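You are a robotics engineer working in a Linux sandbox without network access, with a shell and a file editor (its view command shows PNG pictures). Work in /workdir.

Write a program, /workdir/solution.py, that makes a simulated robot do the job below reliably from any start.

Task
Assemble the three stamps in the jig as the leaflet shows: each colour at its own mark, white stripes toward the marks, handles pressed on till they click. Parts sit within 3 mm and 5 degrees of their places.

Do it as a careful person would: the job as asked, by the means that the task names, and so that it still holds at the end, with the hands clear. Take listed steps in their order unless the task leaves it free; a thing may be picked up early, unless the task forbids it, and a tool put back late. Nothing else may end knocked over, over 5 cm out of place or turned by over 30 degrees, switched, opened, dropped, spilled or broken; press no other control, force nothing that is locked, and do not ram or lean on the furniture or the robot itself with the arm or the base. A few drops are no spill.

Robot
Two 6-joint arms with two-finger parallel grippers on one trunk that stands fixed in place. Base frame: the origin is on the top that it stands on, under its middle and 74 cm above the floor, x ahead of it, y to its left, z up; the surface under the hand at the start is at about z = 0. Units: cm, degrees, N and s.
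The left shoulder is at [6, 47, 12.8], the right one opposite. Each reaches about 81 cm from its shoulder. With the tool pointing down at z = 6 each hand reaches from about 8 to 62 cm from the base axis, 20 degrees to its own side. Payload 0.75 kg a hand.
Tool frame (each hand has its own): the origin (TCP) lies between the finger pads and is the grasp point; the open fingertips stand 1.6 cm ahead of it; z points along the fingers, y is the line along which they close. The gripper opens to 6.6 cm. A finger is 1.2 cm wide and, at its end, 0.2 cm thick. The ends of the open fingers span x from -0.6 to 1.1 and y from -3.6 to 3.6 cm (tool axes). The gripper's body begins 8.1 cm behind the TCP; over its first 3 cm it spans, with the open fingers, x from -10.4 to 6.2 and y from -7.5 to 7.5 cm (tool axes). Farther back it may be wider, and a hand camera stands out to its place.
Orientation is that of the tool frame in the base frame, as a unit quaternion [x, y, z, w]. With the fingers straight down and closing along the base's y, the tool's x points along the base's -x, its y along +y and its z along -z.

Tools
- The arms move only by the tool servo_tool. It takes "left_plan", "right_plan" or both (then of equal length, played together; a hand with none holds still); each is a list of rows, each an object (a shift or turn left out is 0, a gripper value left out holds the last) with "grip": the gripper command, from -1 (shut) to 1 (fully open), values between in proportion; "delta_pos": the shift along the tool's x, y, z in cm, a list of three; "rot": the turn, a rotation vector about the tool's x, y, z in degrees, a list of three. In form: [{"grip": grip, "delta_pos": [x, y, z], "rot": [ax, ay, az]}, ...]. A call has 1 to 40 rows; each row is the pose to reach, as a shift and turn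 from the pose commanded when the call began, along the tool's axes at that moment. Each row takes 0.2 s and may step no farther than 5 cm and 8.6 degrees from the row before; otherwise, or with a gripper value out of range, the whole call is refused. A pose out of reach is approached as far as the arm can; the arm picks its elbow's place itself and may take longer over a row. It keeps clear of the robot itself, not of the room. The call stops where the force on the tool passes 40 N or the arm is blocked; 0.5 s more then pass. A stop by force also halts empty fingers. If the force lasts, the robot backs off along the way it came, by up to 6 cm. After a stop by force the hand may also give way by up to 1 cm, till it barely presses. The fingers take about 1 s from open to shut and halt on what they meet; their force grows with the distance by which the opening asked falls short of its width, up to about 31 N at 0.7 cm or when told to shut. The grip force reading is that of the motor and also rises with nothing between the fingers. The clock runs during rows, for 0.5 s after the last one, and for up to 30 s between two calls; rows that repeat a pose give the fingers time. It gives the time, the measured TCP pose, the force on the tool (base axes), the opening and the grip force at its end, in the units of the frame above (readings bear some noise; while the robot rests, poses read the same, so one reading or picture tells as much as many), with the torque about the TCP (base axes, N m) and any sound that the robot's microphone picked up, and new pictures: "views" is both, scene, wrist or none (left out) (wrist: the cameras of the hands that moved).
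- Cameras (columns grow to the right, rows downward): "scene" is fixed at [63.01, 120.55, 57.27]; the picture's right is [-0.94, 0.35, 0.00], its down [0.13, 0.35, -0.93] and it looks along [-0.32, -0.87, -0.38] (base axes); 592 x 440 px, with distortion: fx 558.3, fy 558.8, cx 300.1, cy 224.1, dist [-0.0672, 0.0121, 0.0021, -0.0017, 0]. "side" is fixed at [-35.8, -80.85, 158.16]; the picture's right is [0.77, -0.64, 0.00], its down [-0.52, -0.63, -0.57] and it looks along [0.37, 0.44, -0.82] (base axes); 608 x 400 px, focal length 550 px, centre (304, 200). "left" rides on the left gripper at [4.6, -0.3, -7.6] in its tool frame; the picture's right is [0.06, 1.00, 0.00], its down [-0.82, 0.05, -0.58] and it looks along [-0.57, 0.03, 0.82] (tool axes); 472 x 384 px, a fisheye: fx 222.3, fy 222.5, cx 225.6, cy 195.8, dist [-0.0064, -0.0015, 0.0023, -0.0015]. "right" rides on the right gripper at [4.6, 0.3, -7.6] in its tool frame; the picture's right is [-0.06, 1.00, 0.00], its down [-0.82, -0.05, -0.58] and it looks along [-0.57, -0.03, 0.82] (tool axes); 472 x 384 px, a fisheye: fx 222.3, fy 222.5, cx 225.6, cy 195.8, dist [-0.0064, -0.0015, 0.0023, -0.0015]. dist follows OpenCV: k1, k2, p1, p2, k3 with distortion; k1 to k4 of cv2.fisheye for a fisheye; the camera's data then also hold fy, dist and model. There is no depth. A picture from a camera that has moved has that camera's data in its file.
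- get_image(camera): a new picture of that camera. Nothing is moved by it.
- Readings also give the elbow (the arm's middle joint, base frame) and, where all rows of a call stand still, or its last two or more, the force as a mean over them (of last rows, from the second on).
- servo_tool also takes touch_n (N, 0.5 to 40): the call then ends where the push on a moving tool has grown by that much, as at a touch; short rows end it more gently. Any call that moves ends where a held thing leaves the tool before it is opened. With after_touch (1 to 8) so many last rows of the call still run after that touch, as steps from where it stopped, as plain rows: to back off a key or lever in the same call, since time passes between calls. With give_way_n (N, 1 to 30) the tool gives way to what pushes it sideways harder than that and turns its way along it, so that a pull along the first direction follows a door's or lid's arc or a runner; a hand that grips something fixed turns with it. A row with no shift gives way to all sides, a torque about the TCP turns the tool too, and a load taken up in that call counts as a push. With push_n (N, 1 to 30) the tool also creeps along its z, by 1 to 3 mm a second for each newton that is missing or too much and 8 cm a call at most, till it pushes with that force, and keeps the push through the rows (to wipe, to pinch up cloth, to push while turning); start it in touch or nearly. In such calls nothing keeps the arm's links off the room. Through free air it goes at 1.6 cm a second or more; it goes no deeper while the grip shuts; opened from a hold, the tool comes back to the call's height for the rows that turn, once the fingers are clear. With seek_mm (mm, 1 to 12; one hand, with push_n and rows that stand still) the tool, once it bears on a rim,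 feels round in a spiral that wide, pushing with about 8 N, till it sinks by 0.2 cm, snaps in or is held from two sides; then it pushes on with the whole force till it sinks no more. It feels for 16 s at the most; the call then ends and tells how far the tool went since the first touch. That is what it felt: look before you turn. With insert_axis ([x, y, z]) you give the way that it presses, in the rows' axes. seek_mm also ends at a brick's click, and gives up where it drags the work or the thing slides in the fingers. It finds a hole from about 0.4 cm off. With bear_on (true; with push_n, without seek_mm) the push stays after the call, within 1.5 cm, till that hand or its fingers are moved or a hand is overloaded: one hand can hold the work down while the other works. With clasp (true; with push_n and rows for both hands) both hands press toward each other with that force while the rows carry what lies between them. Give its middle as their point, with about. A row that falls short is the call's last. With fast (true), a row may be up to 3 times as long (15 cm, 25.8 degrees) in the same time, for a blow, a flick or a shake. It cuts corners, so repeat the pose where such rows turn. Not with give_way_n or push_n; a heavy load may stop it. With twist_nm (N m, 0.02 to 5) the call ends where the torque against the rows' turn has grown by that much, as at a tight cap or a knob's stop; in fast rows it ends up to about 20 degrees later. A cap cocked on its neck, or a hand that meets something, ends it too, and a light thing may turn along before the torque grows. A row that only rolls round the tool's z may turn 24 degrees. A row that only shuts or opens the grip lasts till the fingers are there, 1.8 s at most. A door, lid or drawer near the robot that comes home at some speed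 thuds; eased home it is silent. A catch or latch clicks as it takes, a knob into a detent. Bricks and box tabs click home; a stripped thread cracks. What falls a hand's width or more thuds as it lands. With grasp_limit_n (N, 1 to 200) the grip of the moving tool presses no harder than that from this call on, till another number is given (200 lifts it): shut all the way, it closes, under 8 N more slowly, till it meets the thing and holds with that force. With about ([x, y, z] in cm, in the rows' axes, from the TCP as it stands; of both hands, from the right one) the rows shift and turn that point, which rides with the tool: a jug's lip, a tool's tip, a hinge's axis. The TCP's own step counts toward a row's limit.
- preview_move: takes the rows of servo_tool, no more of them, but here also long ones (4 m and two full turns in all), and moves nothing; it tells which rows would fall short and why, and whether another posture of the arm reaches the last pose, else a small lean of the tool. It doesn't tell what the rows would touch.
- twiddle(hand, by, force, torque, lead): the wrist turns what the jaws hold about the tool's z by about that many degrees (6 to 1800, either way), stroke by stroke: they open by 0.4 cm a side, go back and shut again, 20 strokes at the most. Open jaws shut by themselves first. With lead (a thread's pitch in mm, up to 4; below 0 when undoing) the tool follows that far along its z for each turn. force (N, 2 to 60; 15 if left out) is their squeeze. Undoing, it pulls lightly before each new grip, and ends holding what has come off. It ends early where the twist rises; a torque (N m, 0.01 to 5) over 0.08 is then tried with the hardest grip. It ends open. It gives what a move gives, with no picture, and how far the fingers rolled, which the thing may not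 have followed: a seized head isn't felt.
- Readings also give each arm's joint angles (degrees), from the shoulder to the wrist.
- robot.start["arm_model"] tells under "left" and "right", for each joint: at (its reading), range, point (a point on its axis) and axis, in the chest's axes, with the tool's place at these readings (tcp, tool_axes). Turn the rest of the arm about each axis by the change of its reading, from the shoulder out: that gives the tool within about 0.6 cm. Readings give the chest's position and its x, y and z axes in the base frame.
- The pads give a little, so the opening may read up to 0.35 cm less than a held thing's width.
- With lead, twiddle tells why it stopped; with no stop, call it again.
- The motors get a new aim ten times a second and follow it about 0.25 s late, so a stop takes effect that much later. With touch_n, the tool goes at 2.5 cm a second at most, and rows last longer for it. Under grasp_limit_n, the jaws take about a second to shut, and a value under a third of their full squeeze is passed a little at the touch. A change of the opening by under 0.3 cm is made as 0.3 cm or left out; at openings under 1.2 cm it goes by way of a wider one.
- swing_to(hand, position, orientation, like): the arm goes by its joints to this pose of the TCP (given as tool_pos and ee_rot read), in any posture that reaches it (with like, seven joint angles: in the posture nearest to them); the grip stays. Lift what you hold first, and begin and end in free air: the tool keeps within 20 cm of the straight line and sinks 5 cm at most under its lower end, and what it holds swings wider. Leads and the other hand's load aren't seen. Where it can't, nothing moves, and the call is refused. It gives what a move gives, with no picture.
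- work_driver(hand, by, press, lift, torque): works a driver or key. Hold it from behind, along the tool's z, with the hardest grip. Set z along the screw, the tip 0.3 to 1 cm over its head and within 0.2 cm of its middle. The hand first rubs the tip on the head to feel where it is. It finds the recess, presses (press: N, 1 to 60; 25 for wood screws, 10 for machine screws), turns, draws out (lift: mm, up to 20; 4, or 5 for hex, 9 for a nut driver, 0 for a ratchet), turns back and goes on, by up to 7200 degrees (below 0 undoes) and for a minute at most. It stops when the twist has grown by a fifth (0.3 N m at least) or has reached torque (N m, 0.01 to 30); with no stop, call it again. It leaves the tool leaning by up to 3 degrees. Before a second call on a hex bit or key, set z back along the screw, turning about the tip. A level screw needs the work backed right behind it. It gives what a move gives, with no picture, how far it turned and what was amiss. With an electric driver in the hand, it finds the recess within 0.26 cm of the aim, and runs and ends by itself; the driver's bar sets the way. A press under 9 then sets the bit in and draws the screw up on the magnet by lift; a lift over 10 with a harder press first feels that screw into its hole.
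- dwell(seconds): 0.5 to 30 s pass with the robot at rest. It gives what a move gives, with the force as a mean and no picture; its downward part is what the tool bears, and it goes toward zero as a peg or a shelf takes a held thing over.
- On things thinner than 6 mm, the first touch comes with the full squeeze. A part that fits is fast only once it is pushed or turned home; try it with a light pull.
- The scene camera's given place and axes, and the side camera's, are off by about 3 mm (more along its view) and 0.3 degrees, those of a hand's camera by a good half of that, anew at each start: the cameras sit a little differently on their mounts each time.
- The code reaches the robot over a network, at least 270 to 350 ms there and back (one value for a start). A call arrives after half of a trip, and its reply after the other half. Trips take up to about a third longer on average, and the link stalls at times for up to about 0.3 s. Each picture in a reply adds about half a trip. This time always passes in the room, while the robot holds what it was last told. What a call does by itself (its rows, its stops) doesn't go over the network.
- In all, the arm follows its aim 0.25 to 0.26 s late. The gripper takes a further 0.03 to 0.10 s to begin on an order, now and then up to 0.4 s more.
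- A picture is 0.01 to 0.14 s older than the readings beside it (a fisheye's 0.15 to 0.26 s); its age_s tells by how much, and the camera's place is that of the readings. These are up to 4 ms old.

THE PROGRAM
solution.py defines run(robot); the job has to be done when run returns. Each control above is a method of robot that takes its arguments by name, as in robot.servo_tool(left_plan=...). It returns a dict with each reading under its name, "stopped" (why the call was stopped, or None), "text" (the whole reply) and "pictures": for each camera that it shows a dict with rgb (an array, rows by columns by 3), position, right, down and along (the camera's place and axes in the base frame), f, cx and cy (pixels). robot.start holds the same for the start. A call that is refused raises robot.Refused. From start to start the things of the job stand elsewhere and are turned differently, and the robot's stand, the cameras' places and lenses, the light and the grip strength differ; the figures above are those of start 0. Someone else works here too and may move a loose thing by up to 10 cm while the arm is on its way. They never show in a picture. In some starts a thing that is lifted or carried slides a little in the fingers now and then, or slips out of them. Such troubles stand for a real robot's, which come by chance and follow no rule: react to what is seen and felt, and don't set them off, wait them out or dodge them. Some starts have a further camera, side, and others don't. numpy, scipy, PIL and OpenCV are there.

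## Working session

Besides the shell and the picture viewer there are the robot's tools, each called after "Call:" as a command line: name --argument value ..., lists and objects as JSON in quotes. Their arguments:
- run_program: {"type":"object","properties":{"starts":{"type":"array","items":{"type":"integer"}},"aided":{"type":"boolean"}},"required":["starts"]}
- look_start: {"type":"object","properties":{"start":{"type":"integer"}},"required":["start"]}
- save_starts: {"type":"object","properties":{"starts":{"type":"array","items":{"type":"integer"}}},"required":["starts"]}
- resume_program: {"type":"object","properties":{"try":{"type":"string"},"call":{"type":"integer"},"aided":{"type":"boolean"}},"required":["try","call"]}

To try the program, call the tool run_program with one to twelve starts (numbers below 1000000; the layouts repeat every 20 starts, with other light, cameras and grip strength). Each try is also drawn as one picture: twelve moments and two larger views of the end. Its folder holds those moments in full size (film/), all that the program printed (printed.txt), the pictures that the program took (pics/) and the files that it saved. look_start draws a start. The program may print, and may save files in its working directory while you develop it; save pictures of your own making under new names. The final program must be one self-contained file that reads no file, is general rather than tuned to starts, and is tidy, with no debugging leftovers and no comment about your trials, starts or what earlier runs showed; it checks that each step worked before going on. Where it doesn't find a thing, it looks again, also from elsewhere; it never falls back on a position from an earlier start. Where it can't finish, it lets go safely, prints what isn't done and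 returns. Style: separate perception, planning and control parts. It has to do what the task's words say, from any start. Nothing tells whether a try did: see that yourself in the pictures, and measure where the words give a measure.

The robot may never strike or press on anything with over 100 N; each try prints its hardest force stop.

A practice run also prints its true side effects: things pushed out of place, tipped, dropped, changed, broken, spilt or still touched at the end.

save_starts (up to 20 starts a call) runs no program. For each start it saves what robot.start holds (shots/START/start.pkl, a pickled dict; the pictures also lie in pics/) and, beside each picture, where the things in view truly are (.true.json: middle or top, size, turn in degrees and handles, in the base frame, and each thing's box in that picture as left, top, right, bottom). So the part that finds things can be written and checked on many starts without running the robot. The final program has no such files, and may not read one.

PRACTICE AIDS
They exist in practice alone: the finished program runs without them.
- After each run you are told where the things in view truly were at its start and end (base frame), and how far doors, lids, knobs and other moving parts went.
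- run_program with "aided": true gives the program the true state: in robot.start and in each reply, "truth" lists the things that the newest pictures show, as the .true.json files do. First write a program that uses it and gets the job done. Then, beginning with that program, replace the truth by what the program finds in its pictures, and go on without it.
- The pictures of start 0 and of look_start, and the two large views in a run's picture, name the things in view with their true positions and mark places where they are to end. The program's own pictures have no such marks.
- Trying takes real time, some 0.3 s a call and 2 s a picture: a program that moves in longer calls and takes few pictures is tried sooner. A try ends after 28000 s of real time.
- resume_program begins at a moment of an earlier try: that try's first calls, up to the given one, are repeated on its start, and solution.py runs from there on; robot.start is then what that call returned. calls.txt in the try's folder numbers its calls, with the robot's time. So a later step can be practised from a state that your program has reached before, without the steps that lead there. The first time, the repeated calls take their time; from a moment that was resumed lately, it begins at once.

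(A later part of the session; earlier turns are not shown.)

```bash
cd /workdir; cat src/c*.py; cat src/e*.py
```

```text
# ---------------------------------------------------------------- perception


def camera_pose(picture):
    axes = np.array([picture["right"], picture["down"], picture["along"]]).T
    return pose(picture["position"], Rotation.from_matrix(axes).as_matrix())


class View:
    """A picture from a hand's fisheye camera."""

    IMAGE_CIRCLE = 238.0

    def __init__(self, picture, tool, mount, gap):
        self.image = picture["rgb"].astype(np.float32)
        self.focal = np.array([picture["f"], picture.get("fy", picture["f"])])
        self.centre = np.array([picture["cx"], picture["cy"]])
        self.distortion = np.r_[1.0, picture["dist"]][::-1]
        self.tool, self.pose, self.gap = tool, tool @ mount, gap
        self.fingers = (finger_shape(gap), inverse(mount))

    def project(self, points):
        """Pixels of points in the camera's frame."""
        aside = np.maximum(np.hypot(points[..., 0], points[..., 1]), 1e-9)
        angle = np.arctan2(aside, points[..., 2])
        radius = angle * np.polyval(self.distortion, angle ** 2)
        return points[..., :2] * (radius / aside)[..., None] * self.focal + self.centre

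    def rays(self, pixels):
        offset = (pixels - self.centre) / self.focal
        angle = radius = np.maximum(np.linalg.norm(offset, axis=-1), 1e-9)
        for _ in range(4):
            angle = radius / np.polyval(self.distortion, np.minimum(angle, 1.4) ** 2)
        return np.concatenate([offset * (np.sin(angle) / radius)[..., None], np.cos(angle)[..., None]], -1)

    def contains(self, pixels, margin=0.0):
        size = np.array(self.image.shape[1::-1]) - 1
        return (np.all((pixels >= margin) & (pixels <= size - margin), axis=-1)
                & (np.linalg.norm(pixels - self.centre, axis=-1) < self.IMAGE_CIRCLE - margin))

    def shows(self, points):
        """Whether points of the base frame are in the picture, and not behind the fingers."""
        placed = apply(inverse(self.pose), points)
        hidden = cast(unit(placed).reshape(-1, 3), [self.fingers])[1].reshape(placed.shape[:-1]) == FINGER
        return self.contains(self.project(placed), 2) & ~hidden & (unit(placed)[..., 1] < 0.45)

    def slant(self, point):
        """Angle between the line of sight to a point and the vertical."""
        return np.degrees(np.arccos(unit(self.pose[:3, 3] - point)[2]))

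    def colours(self, pixels):
        table = pixels.astype(np.float32).reshape(len(pixels), -1, 2)
        return cv2.remap(self.image, table, None, cv2.INTER_LINEAR).reshape(*pixels.shape[:-1], 3)


def likeness(colours, material):
    """How much colours look like a material; a clear edge makes a step of about 0.5."""
    r, g, b = colours[..., 0], colours[..., 1], colours[..., 2]
    peak = np.maximum(np.maximum(r, g), b) + 20
    if material == RED:
        return np.clip(np.minimum(r - g, r - 2 * g + b) / peak, 0, 1)
    if material == GREEN:
        return np.clip(np.minimum(g - r, 4 * (g - b)) / peak, 0, 1)
    if material == BLUE:
        return np.clip(np.minimum(b - r, 2 * (b - g)) / peak, 0, 1)
    if material in (WHITE, SHADE):
        white = np.minimum(np.minimum(r, g), b)
        return white / 170 + 0.25 * (white / 255) ** 10
    brightness = np.log((r + g + b) / 3 + 25)
    return -0.7 * brightness if material in (DARK, HOLE, FINGER) else brightness


def cast(rays, scene):
    """Distance, material, normal and owner of what each ray meets first.

    The scene is a list of shapes with their poses in the camera's frame."""
    distance = np.full(len(rays), np.inf)
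    material = np.full(len(rays), NOTHING)
    normal = np.zeros((len(rays), 3))
    owner = np.full(len(rays), -1)
    for index, (shape, T) in enumerate(scene):
        eye, local = inverse(T)[:3, 3], rays @ T[:3, :3]
        for normals, offsets, stuff, middle, radius in shape.solids:
            away = middle - eye
            near = np.nonzero(away @ away - (local @ away) ** 2 < radius ** 2)[0]
            if not len(near):
                continue
            slope = local[near] @ normals.T
            slope[np.abs(slope) < 1e-9] = 1e-9
            reach = (offsets - normals @ eye) / slope
            entries = np.where(slope < 0, reach, -np.inf)
            entry = entries.max(1)
            hit = (entry < np.where(slope > 0, reach, np.inf).min(1)) & (entry > 0) & (entry < distance[near])
            near = near[hit]
            distance[near], material[near], owner[near] = entry[hit], stuff, index
            normal[near] = normals[entries[hit].argmax(1)] @ T[:3, :3].T
    return distance, material, normal, owner


@dataclass
class Probes:
    """Points on the visible edges of a shape, and how each edge should look."""
    points: np.ndarray       # in the shape's frame
    pixels: np.ndarray
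    across: np.ndarray       # unit vector in the picture, away from the telling material
    telling: np.ndarray      # the material that marks the edge (GREY: the brighter side)
    weight: np.ndarray
    span: np.ndarray         # length of edge that the point stands for, in pixels
    source: np.ndarray


def probe_edges(view, shape, T, others, reach, spacing):
    """Leaves out what is hidden, and where an edge of another thing lies within reach (pixels)."""
    starts, ends = np.array(shape.edges).transpose(1, 0, 2)
    lengths = np.linalg.norm(view.project(apply(T, ends)) - view.project(apply(T, starts)), axis=1)
    counts = np.where(lengths < 2, 0, np.clip(np.round(lengths / spacing), 1, 40)).astype(int)
    edge = np.repeat(np.arange(len(counts)), counts)
    share = (np.arange(len(edge)) - np.repeat(np.cumsum(counts) - counts, counts) + 0.5) / counts[edge]
    points = starts[edge] + share[:, None] * (ends - starts)[edge]
    placed = apply(T, points)
    pixels = view.project(placed)
    along = unit(view.project(apply(T, points + 0.01 * unit(ends - starts)[edge])) - pixels)
    across = along[:, ::-1] * (1, -1)
    beside = pixels + np.array([-2.0, -0.03, 0.03, 2.0, -reach - 2, reach + 2])[:, None, None] * across
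    hits = cast(view.rays(beside).reshape(-1, 3), [(shape, T)] + others)
    distance, material, normal, owner = (h.reshape(6, len(points), *h.shape[1:]) for h in hits)
    alone = ((owner[4:] == 0) | (owner[[0, 3]] == 0) | (material[4:] == material[[0, 3]])).all(0)
    depth = np.linalg.norm(placed, axis=1)
    touching = (np.abs(distance[1:3] - depth) < 0.12) & (owner[1:3] == 0)
    stuff = np.where(material == SHADE, WHITE, material)
    shown = (touching.any(0) & (distance[1:3] > depth - 0.12).all(0) & alone
             & ((material[:4] != FINGER) | (owner[:4] == 0)).all(0)
             & (stuff[0] == stuff[1]) & (stuff[2] == stuff[3]) & view.contains(pixels, 5))
    fold = material[1] == material[2]
    upward = normal @ T[:3, 2]
    with np.errstate(invalid="ignore"):
        lighter = upward[1] - upward[2] + 0.4 * np.clip(np.nan_to_num(distance[2] - distance[1]), -1, 1)
    wide = (np.abs(upward[0] - upward[1]) < 0.3) & (np.abs(upward[2] - upward[3]) < 0.3)
    shown &= ~fold | ((np.abs(lighter) > 0.3) & wide)
    first = np.where(fold, lighter > 0, material[1] > material[2])
    telling = np.where(fold, GREY, np.maximum(material[1], material[2]))
    span = lengths[edge] / counts[edge]
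    weight = np.where(telling <= SHADE, 0.3, np.where(stuff[1] == stuff[2], 0.5, 1.0)) * np.minimum(span / spacing, 1)
    across = across * np.where(first, 1, -1)[:, None]
    return Probes(*(a[shown] for a in (points, pixels, across, telling, weight, span, np.c_[edge, share])))


def find_edges(view, probes, reach):
    """Offset of the real edge from each probe, in pixels, and how clear it is (0 to 1)."""
    offsets = np.arange(-reach - 3, reach + 3.01, 0.5)
    along = probes.across[:, ::-1] * (1, -1) * probes.span[:, None]
    pixels = (probes.pixels[:, None, None] + offsets[:, None, None] * probes.across[:, None, None]
              + np.linspace(-0.4, 0.4, 5)[:, None] * along[:, None, None])
    profiles = view.colours(pixels).mean(2)
    alike = np.zeros(profiles.shape[:2])
    for material in np.unique(probes.telling):
        rows = probes.telling == material
        alike[rows] = likeness(profiles[rows], material)
    drop = alike[:, 3:-9] - alike[:, 9:-3]
    shaded = probes.telling == SHADE
    drop[shaded] = np.linalg.norm(profiles[shaded, 3:-9] - profiles[shaded, 9:-3], axis=2) / 300
    middle = offsets[6:-6]
    drop *= view.contains(probes.pixels[:, None] + middle[:, None] * probes.across[:, None], 2)
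    best = (np.minimum(drop, 0.3 + 0.2 * drop) * np.exp(-0.4 * (middle / reach) ** 2)).argmax(1)
    rows = np.arange(len(best))[:, None]
    clear = np.clip((drop[rows[:, 0], best] - 0.03) / 0.12, 0, 1)
    found = middle[best]
    for _ in range(3):
        index = np.clip(np.round((found - offsets[0]) * 2).astype(int), 5, len(offsets) - 6)
        window = index[:, None] + np.arange(-5, 6)
        local = profiles[rows, window]
        change = local[:, 1:3].mean(1) - local[:, -3:-1].mean(1)
        slope = np.einsum("nkc,nc->nk", local[:, :-1] - local[:, 1:], change)
        slope = np.maximum(slope - 0.3 * slope[:, 2:-2].max(1, keepdims=True), 0) + 1e-9
        places = offsets[window[:, :-1]] + 0.25
        slope *= np.exp(-0.5 * ((places - found[:, None]) / 1.5) ** 2)
        found = (slope * places).sum(1) / slope.sum(1)
    return found, clear


@dataclass
class Fit:
    pose: np.ndarray         # in the camera's frame
    support: float = 0.0     # share of the expected edges that lie where the pose puts them
    amount: float = 0.0      # weighted number of such edge points
    blind: bool = True       # whether too few of the edges can show to tell anything


def fit_pose(view, shape, T, others=(), reaches=(8, 5, 3, 2), prior=None, spacing=7.0):
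    """Moves a shape till its edges lie on those of the picture.

    prior is a pose with its standard deviations along the shape's own axes."""
    expected, sigma = prior or (T, (3, 3, 3, 15, 15, 30))
    stiffness = 1 / np.asarray(sigma, float) ** 2
    fit = Fit(T)
    for reach in reaches:
        probes = probe_edges(view, shape, T, list(others), reach, spacing)
        if len(probes.points) < 8:
            continue
        found, clear = find_edges(view, probes, reach)
        targets = probes.pixels + found[:, None] * probes.across
        arms = np.radians(np.cross(np.eye(3)[:, None], probes.points))
        motions = np.concatenate([np.broadcast_to(np.eye(3)[:, None], arms.shape), arms])
        for scale in np.geomspace(reach, max(0.6, reach / 4), 4):
            pixels = view.project(apply(T, probes.points))
            misses = ((targets - pixels) * probes.across).sum(1)
            shifted = view.project(apply(T, probes.points + 1e-3 * motions))
            jacobian = ((shifted - pixels) * probes.across).sum(2).T / 1e-3
            weights = probes.weight * clear / (1 + (misses / scale) ** 2) ** 2 / max(0.8, reach / 3) ** 2
            normal = jacobian.T @ (weights[:, None] * jacobian) + np.diag(stiffness)
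            move = np.linalg.solve(normal, jacobian.T @ (weights * misses) + stiffness * difference(T, expected))
            T = T @ step(move)
        agree = probes.weight * clear * np.exp(-0.5 * ((misses - jacobian @ move) / 0.9) ** 2)
        fit = Fit(T, agree.sum() / probes.weight.sum(), agree.sum(), False)
    return fit



# ------------------------------------------------------------------ planning

BASE, SHOULDER, ELBOW, FOREARM, WRIST, ROLL = range(6)
OPENING = 6.6
HAND_RADIUS = 13.0               # of the gripper's body round the tool's axis
ROOM_BEHIND_JIG = 22.0           # the hand's body keeps within this where it can: the leaflet stands beyond
LONGEST_REACH = 55.5             # from the shoulder, for exact work with the hand upright
FOOT_RADIUS, FOOT_HEIGHT = 11.5, 8.0     # the robot keeps its fingers out of about this room round an arm's foot
BODY = np.array([(x, y, -8.1) for x in np.linspace(-10.4, 6.2, 7) for y in np.linspace(-7.5, 7.5, 6)])


@dataclass(eq=False)
class Grasp:
    arm: object
    part: Part
    quarter: int             # the hand's turn on the part; at 0 the fingers take its ends, the camera sees its stripe
    offset: float            # of the fingers from the part's middle
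    pitch: float             # of the hand about the line between the fingers
    slack: float             # how much wider than the part the fingers open
    direct: bool = False     # whether the part can go straight to its seat
    cost: float = 0.0

    APPROACH = 4.0

    @property
    def width(self):
        return self.part.kind.width if self.quarter % 2 else self.part.kind.length

    @property
    def gap(self):
        return min(OPENING, self.width + self.slack)

    @property
    def on_part(self):
        """The tool's pose in the part's frame."""
        kind = self.part.kind
        half = (kind.height - kind.tips) / 2
        return (flat(0, 0, kind.tips + half, 90 * self.quarter) @ step((self.offset, 0, 0, 0, self.pitch, 0))
                @ pose((FINGER_X, 0, FINGERTIPS - half), DOWN))

    @property
    def pose(self):
        return self.part.pose @ self.on_part

    @property
    def approach(self):
        return self.pose @ pose((0, 0, -self.APPROACH))

    @property
    def lookout(self):
        """The upright pose from which the camera sees the part and what lies round it."""
        yaw = yaw_of(self.part.pose) + 90 * self.quarter
        return flat(*self.part.middle[:2], 11.5, yaw) @ pose((1.5, 0, 0), DOWN)

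    @property
    def room_at_foot(self):
        points = np.vstack([apply(T, finger_points(self.gap)) for T in (self.pose, self.approach)])
        aside = np.linalg.norm(points[:, :2] - self.arm.chain.shoulder[:2], axis=1)
        return np.maximum(aside - FOOT_RADIUS, points[:, 2] - FOOT_HEIGHT).min()


@functools.cache
def finger_points(gap):
    """Points on the open fingers, in the tool's frame."""
    points = []
    for z in (*np.linspace(FINGERTIPS, -2.7, 9), -4, -5.5):
        first, last, thickness = finger_section(z)
        points += [(x, side * (gap / 2 + out), z)
                   for x in np.linspace(first - 0.1, last + 0.1, 3) for side in (-1, 1) for out in (0, thickness + 0.05)]
    return np.array(points)


def clearance(points, things):
    """Least distance of points from parts and from the jig; below 0 where they are inside."""
    least = np.inf
    for thing in things:
        local = apply(inverse(thing.pose), points)
        if isinstance(thing, Jig):
            boxes = [(JIG_WIDTH, JIG_LENGTH, PLATE_TOP)]
        else:
            boxes = [(thing.kind.width, thing.kind.length, thing.kind.height), (0.7, 2 * POST_Y + 0.7, thing.kind.top)]
        for width, length, top in boxes:
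            beyond = np.c_[np.abs(local[:, :2]) - (width / 2, length / 2), local[:, 2] - top]
            least = min(least, (np.linalg.norm(np.maximum(beyond, 0), axis=1) + np.minimum(beyond.max(1), 0)).min())
    return least


def toward_leaflet(points, jig):
    """How deep points go into the room behind the jig where the leaflet leans."""
    x, y, z = (points - jig.pose[:3, 3]).T
    return max(0, np.minimum(x - ROOM_BEHIND_JIG - 0.7 * (z - 10), 34 - np.abs(y)).max())


def cramped(room):
    return 10 * max(0, 0.5 - room) + 0.5 * max(0, 1.5 - room)


def serves(arm, arms, seat):
    """Whether an arm may work at a seat: it reaches it with ease, or no other is nearer."""
    return arm.chain.radius(seat) <= max(LONGEST_REACH, min(other.chain.radius(seat) for other in arms))


def plan_grasps(part, seat, arms, jig, obstacles, failures):
    """The ways to take a part that the arms can reach, the best first; failures are arms and poses that did not work."""
    near = [thing for thing in obstacles if thing is not part and norm(thing.pose[:2, 3] - part.pose[:2, 3]) < 22]
    grasps = []
    for arm, quarter in itertools.product(arms, range(4)):
        if arm.chain.radius(part.pose) > LONGEST_REACH + 3:
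            continue
        aside = 1.2 if quarter % 2 else 0.7
        for offset, pitch, slack in itertools.product((0, -aside, aside), (0, -15, 15, -30, 30), (1.5, 0.8)):
            grasp = Grasp(arm, part, quarter, offset, pitch, slack)
            grasp.direct = (serves(arm, arms, seat) and not offset and not pitch
                            and (quarter == 0 or (quarter == 2 and not part.kind.striped)))
            T = grasp.pose
            body = apply(T, BODY)
            room = min(clearance(np.vstack([apply(T, finger_points(grasp.gap)), body]), near), body[:, 2].min() - 1.5)
            failed = sum(other is arm and norm(difference(old, T) / (1, 1, 1, 20, 20, 20)) < 1 for other, old in failures)
            grasp.cost = (3 * (not grasp.direct) + 0.3 * (quarter % 2) + 1.3 * abs(offset) + 0.04 * abs(pitch)
                          + 0.6 * (slack < 1) + cramped(room) + cramped(grasp.room_at_foot) + 2 * failed
                          + 3 * toward_leaflet(np.vstack([body, apply(grasp.lookout, BODY)]), jig)
                          + 0.01 * arm.chain.radius(T))
            grasps.append(grasp)
    return filter(within_reach, sorted(grasps, key=lambda grasp: grasp.cost))


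def within_reach(grasp):
    chain = grasp.arm.chain
    if chain.radius(grasp.lookout) > LONGEST_REACH + 1.5:
        return False
    postures = [chain.solve(T, spare=10) for T in (grasp.lookout, raised(grasp.approach, 2.5), raised(grasp.pose, 9))]
    return all(joints is not None and abs(joints[ROLL] - postures[0][ROLL]) < 60 for joints in postures)


def plan_stopover(arm, arms, kind, in_hand, obstacles):
    """Where a held part can be put down to be taken anew, at best in reach of both arms; its pose there.

    A part that hangs aslant is put down aslant if the hand can't lean far enough."""
    options = []
    for x, y in itertools.product(range(15, 27, 2), (*range(-6, 7, 2), *range(-22, 23, 4))):
        radii = [other.chain.radius(flat(x, y, 0)) for other in arms]
        room = min(clearance([(x, y, 0.5)], obstacles) - 3.5, 4.5)
        cost = 0.1 * abs(y) + 0.03 * abs(x - 21) + 6 * (max(radii) > LONGEST_REACH - 2) - room + cramped(room)
        for yaw, aslant in itertools.product(range(-150, 181, 30), (0, 0.5, 1)):
            turned = abs(yaw) if kind.striped else min(abs(yaw), 180 - abs(yaw))
            options.append((cost + 0.01 * turned + 4 * (turned > 60) + 0.2 * aslant * tilt_of(in_hand @ pose(rotation=DOWN))
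                            + 0.01 * aslant, x, y, yaw, aslant))
    for _, x, y, yaw, aslant in sorted(options)[:600]:
        place = flat(x, y, 0, yaw)
        lean = np.cross((place @ inverse(in_hand))[:3, 2], (0, 0, -1))
        place[:3, :3] = turn(aslant * unit(lean) * np.degrees(np.arcsin(min(norm(lean), 1)))) @ place[:3, :3]
        place = raised(place, -apply(place, ring(kind.width, kind.length, 0))[:, 2].min())
        T = place @ inverse(in_hand)
        body = apply(T, BODY)
        if (all(arm.chain.solve(raised(T, height), spare=10) is not None for height in (9, 0))
                and min(clearance(body, obstacles), body[:, 2].min()) > 1.5):
            return place
    return None
```

```bash
cd /workdir; cat src/d*.py
```

```text
@dataclass(eq=False)
class Part:
    kind: Kind
    colour: int              # WHITE and DARK for covers and housings
    pose: np.ndarray         # in the base frame
    support: float = 0.0

    @property
    def shape(self):
        return part_shape(self.kind, self.colour)

    @property
    def name(self):
        return f"{COLOURS[self.colour]} {self.kind.name}" if self.kind.striped else self.kind.name

    @property
    def middle(self):
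        return apply(self.pose, (0, 0, self.kind.height / 2))


@dataclass
class Jig:
    colours: tuple
    pose: np.ndarray

    @property
    def shape(self):
        return jig_shape(self.colours)


def fit_thing(view, thing, start=None, others=(), reaches=(8, 5, 3, 2), sigma=(3, 3, 1, 8, 8, 30)):
    """fit_pose for a part or the jig, with all poses in the base frame."""
    to_camera = inverse(view.pose)
    T = to_camera @ (thing.pose if start is None else start)
    scene = [view.fingers] + [(other.shape, to_camera @ other.pose) for other in others]
    fit = fit_pose(view, thing.shape, T, scene, reaches, (T, sigma))
    fit.pose = view.pose @ fit.pose
    return fit


def find_mount(view):
    """The camera's exact pose on the hand, from the outline of the fingers; None if that does not show."""
    shape, T = view.fingers
    fit = fit_pose(view, shape, T, (), (12, 8, 5, 3, 2), (T, (0.3, 0.3, 0.3, 0.1, 0.1, 0.2)), 4.0)
    return inverse(fit.pose) if fit.support > 0.6 else None


class PlanView:
    """A picture laid flat on a level plane, to search it for rectangles."""

    SCALE = 4                # pixels per cm
    SLANT = 0.95             # tangent of the flattest line of sight

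    def __init__(self, view, height):
        half = int(self.SCALE * self.SLANT * (view.pose[2, 3] - height))
        self.size = 2 * half + 1
        self.origin = view.pose[:2, 3] - half / self.SCALE
        grid = np.stack(np.meshgrid(*[np.arange(self.size)] * 2), -1)
        points = np.dstack([self.origin + grid / self.SCALE, np.full(grid.shape[:2], height)])
        pixels = view.project(apply(inverse(view.pose), points))
        self.image = view.colours(pixels)
        self.valid = view.shows(points) & (np.linalg.norm(grid - half, axis=2) < half)

    def map_of(self, material):
        alike = likeness(self.image, material).astype(np.float32)
        alike[~self.valid] = np.median(alike[self.valid])
        return alike

    def peaks(self, values, score, least, count):
        """x, y and yaw of the best places for a pattern; score rates it where it runs along the columns."""
        middle, size = ((self.size - 1) / 2,) * 2, (self.size, self.size)
        yaws, scores = range(0, 180, 10), []
        for yaw in yaws:
            turning = cv2.getRotationMatrix2D(middle, yaw, 1)
            turned = cv2.warpAffine(values, turning, size, borderMode=cv2.BORDER_REPLICATE)
            scores.append(cv2.warpAffine(score(turned), turning, size, flags=cv2.INTER_LINEAR | cv2.WARP_INVERSE_MAP))
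        best = ndimage.gaussian_filter(np.max(scores, axis=0), 0.5) * self.valid
        found = np.argwhere((best > least) & (best == ndimage.maximum_filter(best, 4 * self.SCALE + 1)))
        return [(*(self.origin + np.array([column, row]) / self.SCALE),
                 yaws[np.argmax([layer[row, column] for layer in scores])])
                for row, column in sorted(found, key=lambda place: -best[tuple(place)])[:count]]

    def rectangles(self, material, width, length, count):
        """Rectangles that look more like the material than what lies round them."""
        alike = self.map_of(material)
        if material in COLOURS:
            disc = cv2.getStructuringElement(cv2.MORPH_ELLIPSE, (3 * self.SCALE + 1,) * 2)
            alike = cv2.morphologyEx(np.minimum(alike, 0.3), cv2.MORPH_CLOSE, disc)
        across, along = (int(self.SCALE * side / 2) for side in (width, length))

        def contrast(values):
            beside, beyond = cv2.blur(values, (3, 2 * along + 1)), cv2.blur(values, (2 * across + 1, 3))
            around = np.sort([np.roll(beside, side * (across + 3), 1) for side in (-1, 1)]
                             + [np.roll(beyond, side * (along + 3), 0) for side in (-1, 1)], axis=0)
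            return cv2.blur(values, (2 * across + 1, 2 * along + 1)) - (around[2] + around[3]) / 2

        return self.peaks(alike, contrast, 0.04, count)

    def hole_pairs(self, count):
        dark = ndimage.gaussian_filter(self.map_of(HOLE), 0.5)
        spots = cv2.dilate(cv2.morphologyEx(dark, cv2.MORPH_TOPHAT, np.ones((7, 7))), np.ones((2, 2)))
        apart = round(POST_Y * self.SCALE)
        return self.peaks(spots, lambda values: np.minimum(np.roll(values, apart, 0), np.roll(values, -apart, 0))
                          - values, 0.12, count)

    def part_places(self, colour):
        """Where parts of some colour may be."""
        if colour == DARK:
            return self.hole_pairs(5) + self.rectangles(DARK, 3.4, 5.6, 4)
        return self.rectangles(WHITE, 3.4, 5.6, 6) if colour == WHITE else self.rectangles(colour, 3.3, 5.5, 3)


def find_jig(view):
    """The jig, known by three marks of different colours in a row; None if it does not show."""
    plan = PlanView(view, PLATE_TOP)
    marks = {colour: [np.array(found[:2]) for found in plan.rectangles(colour, MARK_WIDTH, MARK_LENGTH, 3)]
             for colour in COLOURS}
    best, most = None, 0
    for colours in itertools.permutations(COLOURS):
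        for first, middle, last in itertools.product(*(marks[colour] for colour in colours)):
            if abs(norm(last - first) - 2 * PITCH) < 2.5 and norm((first + last) / 2 - middle) < 1.2:
                yaw = np.degrees(np.arctan2(*(last - first)[::-1])) - 90
                jig = Jig(colours, flat(*(first + middle + last) / 3, 0, yaw) @ flat(-MARK_X, 0, 0))
                fit = fit_thing(view, jig, reaches=(12, 8, 5, 3, 2), sigma=(3, 3, 2, 4, 4, 10))
                if fit.support > 0.5 and fit.amount > most:
                    best, most = Jig(colours, fit.pose), fit.amount
    return best


def surface(view, part, others):
    """Colours of the pixels where a part should show, and its materials there."""
    to_camera = inverse(view.pose)
    corners = view.project(apply(to_camera @ part.pose, np.reshape(part.shape.edges, (-1, 3))))
    pixels = np.stack(np.meshgrid(*np.linspace(corners.min(0), corners.max(0), 36).T), -1).reshape(-1, 2)
    scene = [(thing.shape, to_camera @ thing.pose) for thing in (part, *others)] + [view.fingers]
    _, material, _, owner = cast(view.rays(pixels), scene)
    own = (owner == 0) & view.contains(pixels, 2)
    return view.colours(pixels)[own], material[own]


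def resemblance(view, part, others=(), holes=False):
    """Share of a part's pixels that have the colour that they should have; halved if holes are wanted and missing."""
    colours, material = surface(view, part, others)
    if len(material) < 100:
        return 0.0
    if part.colour in COLOURS:
        alike, painted = likeness(colours, part.colour), material == part.colour
        return np.mean((alike > np.clip(0.4 * np.percentile(alike, 75), 0.05, 0.15)) == painted)
    light = colours.mean(1)
    plain = np.ptp(colours, axis=1) < 0.3 * light + 15
    if part.colour == WHITE:
        return np.mean(plain & (light > 70))
    open_holes = (material == HOLE).any() and np.median(light[material == HOLE]) < 0.75 * np.median(light)
    return np.mean(plain & (light < 180)) * (0.5 if holes and not open_holes else 1.0)


def identify(view, kinds, colour, place, others):
    """The part that best explains a rectangle of some colour, at a place on a surface."""
    reach = np.clip(130 / (view.pose[2, 3] - place[2, 3] - 2), 4, 10)
    trials = []
    for kind in kinds:
        for turned, rolled in itertools.product((0, 180) if kind.striped else (0,), (0, -14, 14)):
            start = place @ flat(0, 0, 0.3 + kind.height / 2, turned) @ step((0, 0, 0, 0, rolled, 0))
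            part = Part(kind, colour, start @ flat(0, 0, -kind.height / 2))
            fit = fit_thing(view, part, None, others, (reach, 0.6 * reach, 0.35 * reach), (2, 2, 0.6, 6, 6, 20))
            part.pose = fit.pose
            part.support = fit.support * resemblance(view, part, others, holes=True)
            trials.append(part)
    part = max(trials, key=lambda trial: trial.support)
    fit = fit_thing(view, part, None, others, (3, 2))
    part.pose = fit.pose
    part.support = fit.support * resemblance(view, part, others, holes=True) * min(1, fit.amount / 13)
    return part


def find_parts(view, known):
    """The loose parts that lie on the table or on a board under the camera, apart from the known things."""
    plan = PlanView(view, 1.8)
    parts = []
    for colour in (*COLOURS, DARK, WHITE):
        kinds = {DARK: (HOUSING,), WHITE: (COVER,)}.get(colour, (DIE, HANDLE))
        for x, y, yaw in plan.part_places(colour):
            if not any(covers(thing, (x, y)) for thing in [*known, *parts]):
                part = identify(view, kinds, colour, flat(x, y, 0, yaw), [*known, *parts])
                if part.support > 0.4:
                    parts.append(part)
    return parts


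def find_on_jig(view, kind, colour, jig, built):
    """A given part that lies anywhere on the jig, or on what is built there; None if none shows."""
    places = [jig.pose @ flat(POCKET_X + x, pocket + y, kind.seat, 0) for pocket in (-PITCH, 0, PITCH)
              for x, y in ((0, 0), (-1, 0), (1, 0), (0, -1), (0, 1))]
    for level in (PLATE_TOP, kind.entry):
        places += [flat(x, y, level - 0.3, yaw) for x, y, yaw in PlanView(view, level + kind.height).part_places(colour)]
    trials = [identify(view, (kind,), colour, place, [jig, *built]) for place in places
              if covers(jig, place[:3, 3]) and view.slant(place[:3, 3]) < 35]
    found = [part for part in trials if part.support > 0.55 and part.middle[2] > PLATE_TOP
             and not any(old.kind is kind and norm(old.middle - part.middle) < 1.2 for old in built)]
    return max(found, key=lambda part: part.support, default=None)


def covers(thing, place):
    """Whether a place lies within the outline of a part or of the jig."""
    size = (JIG_WIDTH, JIG_LENGTH) if isinstance(thing, Jig) else (thing.kind.width + 1, thing.kind.length + 1)
    return bool(np.all(np.abs(apply(inverse(thing.pose), (*place[:2], 1.5))[:2]) < np.array(size) / 2))


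def levelled(part):
    """A part's pose, set level if it leans less than the fit can tell."""
    if tilt_of(part.pose) > 4.5:
        return part.pose
    return flat(*part.middle, yaw_of(part.pose)) @ flat(0, 0, -part.kind.height / 2)


def refit(view, part, others, starts, sigma):
    """Renews a part's pose from the best of some starts near it."""
    reach = np.clip(90 / norm(part.middle - view.pose[:3, 3]), 4, 8)
    centred = part.pose @ flat(0, 0, part.kind.height / 2)
    trials = []
    for start in starts:
        start = centred @ step(start) @ flat(0, 0, -part.kind.height / 2)
        fit = fit_thing(view, part, start, others, (reach, 0.6 * reach, 3, 2), sigma)
        trials.append((fit.support * resemblance(view, Part(part.kind, part.colour, fit.pose), others), fit.pose))
    part.support, part.pose = max(trials, key=lambda trial: trial[0])


def hold_to(view, part, others, sigma):
    """Renews a part's pose within narrow bounds."""
    fit = fit_thing(view, part, None, others, (3, 2, 2), sigma)
    part.pose = fit.pose
    part.support = fit.support * resemblance(view, part, others)


def track(view, part, others):
    """Follows a resting part into a new view."""
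    shifts = [(0, 0), (0.4, 0), (-0.4, 0), (0, 0.4), (0, -0.4)]
    refit(view, part, others, [(x, y, 0, 0, 0, 0) for x, y in shifts], (0.6, 0.6, 0.4, 3, 3, 5))


def track_held(view, part, others):
    """Follows a part in the fingers. It can slide only along them and tip about the line between them.

    A change is believed only where the picture speaks clearly for it."""
    crosswise = abs(view.tool[:3, 1] @ part.pose[:3, 0]) > 0.7
    axes = [1, 0, 2, 4, 3, 5] if crosswise else slice(None)
    kept, crept, slid = (Part(part.kind, part.colour, part.pose) for _ in range(3))
    hold_to(view, kept, others, np.array([0.03, 0.02, 0.005, 0.1, 0.05, 0.2])[axes])
    hold_to(view, crept, others, np.array([0.08, 0.03, 0.08, 0.3, 1.0, 0.3])[axes])
    starts = np.array([(0, 0, 0, 0, 0, 0), (0.35, 0, 0, 0, 0, 0), (-0.35, 0, 0, 0, 0, 0), (0, 0, -0.45, 0, 0, 0),
                       (0, 0, 0.45, 0, 0, 0), (0, 0, 0, 0, 10, 0), (0, 0, 0, 0, -10, 0)])
    if crept.support < 0.8:
        refit(view, slid, others, starts[:, axes], np.array([0.5, 0.05, 0.5, 0.5, 8, 0.5])[axes])
    doubt = 0.08 if part.kind is COVER else 0.02
    trials = {kept: 0, crept: doubt, slid: 0.12 + 1.5 * doubt}
    part.pose = max(trials, key=lambda trial: trial.support - trials[trial]).pose
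    part.support = max(trial.support for trial in trials)


def fit_jig(view, jig, stacked, others):
    """Fits the jig in a close view; stacked are the parts in it, with poses in its frame."""
    def starts():
        yield jig.pose
        if found := find_jig(view):
            yield found.pose
        for x, y in ((0.8, 0), (-0.8, 0), (0, 0.8), (0, -0.8), (0, 1.6), (0, -1.6), (1.6, 0), (-1.6, 0)):
            yield jig.pose @ flat(x, y, 0)

    fits = []
    for start in starts():
        fit = Fit(start)
        for reaches in ((12, 8, 5), (3, 2)):
            hiding = [Part(part.kind, part.colour, fit.pose @ part.pose) for part in stacked]
            fit = fit_thing(view, jig, fit.pose, hiding + list(others), reaches, (2, 2, 1, 3, 3, 5))
        fits.append(fit)
        if fit.support > 0.75:
            break
    note("jigfits", [fit.support for fit in fits], difference(jig.pose, fit.pose)) if len(fits) > 1 else None
    return max(fits, key=lambda fit: fit.support)


def offset_from_seat(view, part, others):
    """How far a part lies from the pose that it should rest in; None if it is not seated there."""
    seat, settled = part.pose, Part(part.kind, part.colour, part.pose)
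    track(view, part, others)
    hold_to(view, settled, others, (0.1, 0.1, 0.01, 0.1, 0.1, 1.5))
    miss = difference(seat, part.pose)
    note("seat", miss, settled.support, part.support)
    if part.support > 0.4 and norm(miss[:2]) < part.kind.play and abs(miss[2]) < 0.3 and norm(miss[3:]) < 5:
        return miss
    miss = difference(seat, settled.pose)
    return miss if settled.support > max(0.4, part.support - 0.12) else None


def refit_stack(view, jig, stack, others):
    """Renews the places of the parts in one pocket, which have some play there; whether the uppermost shows."""
    placed = [Part(part.kind, part.colour, jig.pose @ part.pose) for part in stack]
    for index in range(len(stack) - 1, 0 if len(stack) > 1 else -1, -1):
        part, hiding = placed[index], [jig, *others, *placed[:index], *placed[index + 1:]]
        fit = fit_thing(view, part, None, hiding, (5, 3, 2), (0.15, 0.15, 0.02, 0.2, 0.2, 1.5))
        change = difference(part.pose, fit.pose)
        note("stack", part.name, change, fit.support, resemblance(view, part, hiding))
        if fit.support > 0.45:
            stack[index].pose = stack[index].pose @ flat(*change[:2], 0, change[5])
            part.pose = jig.pose @ stack[index].pose
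        missing = fit.support < 0.45 if part.kind is COVER else resemblance(view, part, hiding) < 0.55
        if part is placed[-1] and missing:
            return False
    return True
```

```bash
cd /workdir; cat src/f*.py
```

```text
# ------------------------------------------------------------------- control


class Chain:
    """Kinematics of one arm."""

    JOINTS = [0, 1, 3, 4, 5, 6]          # of the seven that are read, these move

    def __init__(self, model, chest):
        self.axes = unit(np.array(model["axis"])[self.JOINTS]) @ chest[:3, :3].T
        self.points = apply(chest, np.array(model["point"])[self.JOINTS])
        self.rest = np.array(model["at"])[self.JOINTS]
        self.limits = np.array(model["range"])[self.JOINTS].T
        self.tool = chest @ pose(model["tcp"], Rotation.from_matrix(np.transpose(model["tool_axes"])).as_matrix())
        self.shoulder = self.points[SHOULDER]
        self.roll_sense = -np.sign(self.axes[ROLL] @ self.tool[:3, 2])

    def forward(self, joints):
        """The tool's pose, and its shift and turn in the base's axes for a degree of each joint."""
        T, axes, points = np.eye(4), [], []
        for axis, point, angle in zip(self.axes, self.points, joints - self.rest):
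            axes.append(T[:3, :3] @ axis)
            points.append(apply(T, point))
            rotation = turn(axis * angle)
            T = T @ pose(point - rotation @ point, rotation)
        T = T @ self.tool
        return T, np.vstack([np.radians(np.cross(axes, T[:3, 3] - points)).T, np.transpose(axes)])

    def solve(self, goal, seed=None, spare=0.0):
        """Joint angles for a pose of the tool; None where it is out of reach, with so many degrees to spare."""
        joints = np.array(self.guess(goal) if seed is None else seed, float)
        for _ in range(25):
            T, jacobian = self.forward(joints)
            error = np.r_[goal[:3, 3] - T[:3, 3], turn_vector(goal[:3, :3] @ T[:3, :3].T)]
            if np.abs(error).max() < 1e-3:
                joints[ROLL] = wrap(joints[ROLL])
                return joints if np.all(np.abs(joints - self.limits.mean(0)) < np.ptp(self.limits, axis=0) / 2 - spare) else None
            change = np.linalg.solve(jacobian.T @ jacobian + 1e-6 * np.eye(6), jacobian.T @ error)
            joints += change * min(1, 25 / np.abs(change).max())
        return None

    def guess(self, goal):
        joints = self.rest.copy()
        swing = wrap(self.bearing(goal) - self.bearing(self.tool))
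        joints[BASE] += swing * self.axes[BASE, 2]
        joints[ROLL] += wrap(yaw_of(goal[:3, :3] @ self.tool[:3, :3].T) - swing) * self.roll_sense
        return joints

    def bearing(self, T):
        return np.degrees(np.arctan2(*(T[:2, 3] - self.shoulder[:2])[::-1]))

    def radius(self, T):
        return norm(T[:2, 3] - self.shoulder[:2])


class Trouble(Exception):
    """A step did not go as planned."""


def line(start, end, stride):
    """Poses along the straight way between two poses, with a gentle start and end."""
    change = difference(start, end)
    count = int(np.ceil(1.25 * max(norm(change[:3]) / stride, norm(change[3:]) / 8, 0.1)))
    shares = np.arange(1, count + 1) / count
    return [start @ step(change * share) for share in shares - 0.2 * np.sin(2 * np.pi * shares) / (2 * np.pi)]


def in_steps(start, poses):
    """Adds poses in between wherever a step is longer than a row may be."""
    result = []
    for before, after in zip([start, *poses], poses):
        change = difference(before, after)
        count = int(max(norm(change[:3]) / 4.8, norm(change[3:]) / 8.1)) + 1
        result += [before @ step(change * index / count) for index in range(1, count + 1)]
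    return result


class Arm:
    """One arm. Its joints stick, so exact moves all end with the same stroke, whose lag is learnt."""

    STROKE = np.array([0.8, 0, 0, 1.3, 0, 1.2])      # degrees, for the joints that a descent leaves still
    RISE = 2.5
    STIFFNESS = 900.0                                # of the big joints, in N cm a degree

    def __init__(self, robot, hand):
        self.robot, self.hand, self.reply = robot, hand, robot.start
        chest = pose(self.reply["chest position"], np.transpose(self.reply["chest axes"]))
        self.chain = Chain(self.reply["arm_model"][hand], chest)
        self.side = np.sign(self.chain.shoulder[1])
        self.home = pose((30, 30 * self.side, 21), DOWN)
        self.command = self.reading
        self.adrift = True           # whether the commanded pose is known only roughly
        self.mount = inverse(self.reading) @ camera_pose(self.reply["pictures"][hand])
        self.lead = np.zeros(6)      # how far the joints' aims lie beyond them after a stroke
        self.strokes = 0             # since the last travel
        self.lean = np.zeros(3)      # how the hand truly leans against its readings, in the axes of the base joint
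        self.load = None             # the width of what the fingers hold
        self.parked = False
        self.sounds = []

    # -- readings

    def read(self, name):
        return self.reply[f"{self.hand}_{name}"]

    @property
    def reading(self):
        return pose(self.read("tool_pos"), Rotation.from_quat(self.read("ee_rot")).as_matrix())

    @property
    def joints(self):
        return np.array(self.read("joint angles"))[Chain.JOINTS]

    @property
    def pose(self):
        return self.leaned(self.reading, 1)

    def leaned(self, T, sense):
        """Turns a read pose into a true one (sense 1), or the other way (-1)."""
        return pose(T[:3, 3], turn(sense * turn((0, 0, self.chain.bearing(T))) @ self.lean) @ T[:3, :3])

    def look(self):
        self.send([self.command], views="wrist")
        return self.view()

    def view(self):
        return View(self.reply["pictures"][self.hand], self.pose, self.mount, self.read("finger_gap"))

    def calibrate(self):
        """Learns from the last picture how the camera sits on the hand; whether that worked."""
        mount = find_mount(self.view())
        self.mount = self.mount if mount is None else mount
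        return mount is not None

    def level_by(self, view, level):
        """Learns the hand's lean from the pose of something level; corrects the view and that pose."""
        rotation = np.degrees(np.cross(level[:3, 2], (0, 0, 1)))
        self.lean += turn((0, 0, -self.chain.bearing(view.tool))) @ rotation
        correction = pose(view.tool[:3, 3], turn(rotation)) @ pose(-view.tool[:3, 3])
        view.pose, view.tool = correction @ view.pose, correction @ view.tool
        return correction @ level

    def heard_click(self):
        return any("snap" in sound or "click" in sound for sound in self.sounds)

    def check_load(self):
        if self.load and self.read("finger_gap") < self.load - 0.8:
            self.load = None
            raise Trouble("the part left the fingers")

    # -- moves

    def joints_for(self, T):
        joints = self.chain.solve(T, spare=-4)
        if joints is None:
            raise Trouble(f"the {self.hand} arm can't reach {np.round(T[:3, 3], 1)}")
        return joints

    def rows(self, poses):
        changes = [difference(self.command, T).tolist() for T in poses]
        return [{"delta_pos": change[:3], "rot": change[3:]} for change in changes]

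    def may_pass(self, poses):
        """Asks the robot whether it would go through some poses without coming too near to itself."""
        poses = [self.leaned(T, -1) for T in poses]
        halfway = self.chain.forward((self.joints_for(self.command) + self.joints_for(poses[0])) / 2)[0]
        return "fall short" not in self.robot.preview_move(**{f"{self.hand}_plan": self.rows([halfway, *poses])})["text"]

    def send(self, poses, gap=None, views="none"):
        """Commands a run of poses, one for each row."""
        self.parked, poses = False, in_steps(self.command, poses)
        for first in range(0, len(poses), 20):
            rows, T = self.rows(poses[first:first + 20]), poses[first:first + 20][-1]
            if gap is not None:
                rows = [{**row, "grip": float(np.clip(2 * gap / OPENING - 1, -1, 1))} for row in rows]
            self.reply = self.robot.servo_tool(**{f"{self.hand}_plan": rows}, views=views)
            self.sounds += re.findall(r"heard: (.*)", self.reply["text"])
            short = norm(self.reading[:3, 3] - T[:3, 3]) > 4.5 or "out of reach" in self.reply["text"]
            halted = bool(self.reply["stopped"]) or short
            self.command, self.adrift = (self.reading, True) if halted else (T, self.adrift)
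            self.check_load()
            if halted:
                raise Trouble(self.reply["stopped"] or "the arm fell short")

    def shift(self, vector, stride=2.0):
        """Moves straight on from the commanded pose, along the base's axes."""
        self.send(line(self.command, pose(vector) @ self.command, stride))

    def sweep(self, start, end, stride):
        """The straight way between two poses, on which the hand turns along with the arm's base."""
        def swung(T, sense):
            return pose(T[:3, 3], turn((0, 0, sense * self.chain.bearing(T))) @ T[:3, :3])

        return [swung(T, 1) for T in line(swung(start, -1), swung(end, -1), stride)]

    def travel(self, goal, height, limit=np.inf):
        """Goes up to a height, across, and down to a pose. It rolls the hand where that has room."""
        goal = self.leaned(goal, -1)
        start, end = (raised(T, max(0, height - T[2, 3])) for T in (self.command, goal))
        roll = (self.joints_for(end) - self.joints_for(start))[ROLL] * self.chain.roll_sense
        middle = (start[:3, 3] + end[:3, 3]) / 2
        if abs(roll) > 25:
            middle[0] = min(middle[0], limit - HAND_RADIUS)
        aside = middle[:2] - self.chain.shoulder[:2]
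        middle[:2] += unit(aside) * max(0, 2 * HAND_RADIUS - norm(aside))
        yaw = yaw_of(start[:3, :3] @ DOWN) + self.chain.bearing(pose(middle)) - self.chain.bearing(start)
        turning = [self.leaned(pose(middle, turn((0, 0, yaw + angle)) @ DOWN), -1)
                   for angle in np.linspace(0, roll, int(abs(roll) / 8) + 2)]
        if abs(roll) <= 25:
            turning = turning[len(turning) // 2:][:1]
        stride, self.strokes = 3.0 if self.load else 4.0, 0
        self.send(line(self.command, start, stride) + self.sweep(start, turning[0], stride) + turning[1:]
                  + self.sweep(turning[-1], end, stride) + line(end, goal, stride))

    def stroke(self, goal):
        """Comes down to a pose from a little above it."""
        goal = self.leaned(goal, -1)
        aim = self.joints_for(goal) + self.lead
        back = self.joints_for(raised(goal, self.RISE)) + self.lead - self.STROKE
        way = [self.chain.forward(joints)[0] for joints in np.linspace(back, aim, 9)]
        self.send(line(self.command, way[0], 2.0) + way + way[-1:])
        self.strokes += 1
        if self.reading[2, 3] < goal[2, 3] + 0.5 or self.strokes == 1:
            lag = np.clip(wrap(aim - self.joints_for(self.reading)), -1.5, 1.5)
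            self.lead += (lag - self.lead) * max(0.25, 1 / (self.strokes + 0.5))

    def settle(self, goal, tolerance, strokes=3):
        for _ in range(strokes):
            self.stroke(goal)
            miss = difference(self.pose, goal)
            if norm(miss[:2]) < tolerance and abs(miss[2]) < 0.15 + tolerance and norm(miss[3:]) < 12 * tolerance:
                break

    def touch_down(self, free, most):
        """Lowers the hand by a free way, and on in small steps till it stops following."""
        top, asked = self.pose[2, 3], 0
        for depth in (free, *np.arange(free + 0.25, most, 0.25)):
            self.shift((0, 0, asked - depth), 0.5)
            asked = depth
            if asked - (top - self.pose[2, 3]) > 0.45:
                break

    def move_joints(self, change, rows):
        aim = self.joints_for(self.command)
        poses = [self.chain.forward(aim + change * share)[0] for share in np.arange(1, rows + 1) / rows]
        self.send(poses + poses[-1:])

    def bear_down(self, force):
        """Adds to the hand's push straight down; a negative force eases it."""
        levers = np.degrees(self.chain.forward(self.joints_for(self.reading))[1][2])
        levers[[BASE, FOREARM, WRIST, ROLL]] = 0
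        self.move_joints(-force * levers / self.STIFFNESS, int(abs(force) / 5) + 1)

    def set_gap(self, gap):
        self.load = None
        self.send([self.command] * 4, gap)

    def grip(self, width):
        self.load = None
        self.send([self.command] * 7, 0.0)
        if abs(self.read("finger_gap") - width + 0.1) > 0.5:
            raise Trouble(f"the fingers shut to {self.read('finger_gap')} cm on a part of {width} cm")
        self.load = width

    def regain_command(self):
        """Sets the commanded pose anew, clear of the joints' ends, if a stop has left it in doubt."""
        if self.adrift:
            joints = np.clip(self.joints, self.chain.limits[0] + 8, self.chain.limits[1] - 8)
            self.swing_to(self.chain.forward(joints)[0], joints)

    def swing_to(self, T, joints):
        """Goes to a pose in free air by an absolute order, after which the commanded pose is known."""
        self.reply = self.robot.swing_to(hand=self.hand, position=T[:3, 3].tolist(),
                                         orientation=Rotation.from_matrix(T[:3, :3]).as_quat().tolist(),
                                         like=np.insert(joints, 2, 0).tolist())
        self.adrift = bool(self.reply["stopped"])
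        self.command = self.reading if self.adrift else T
```

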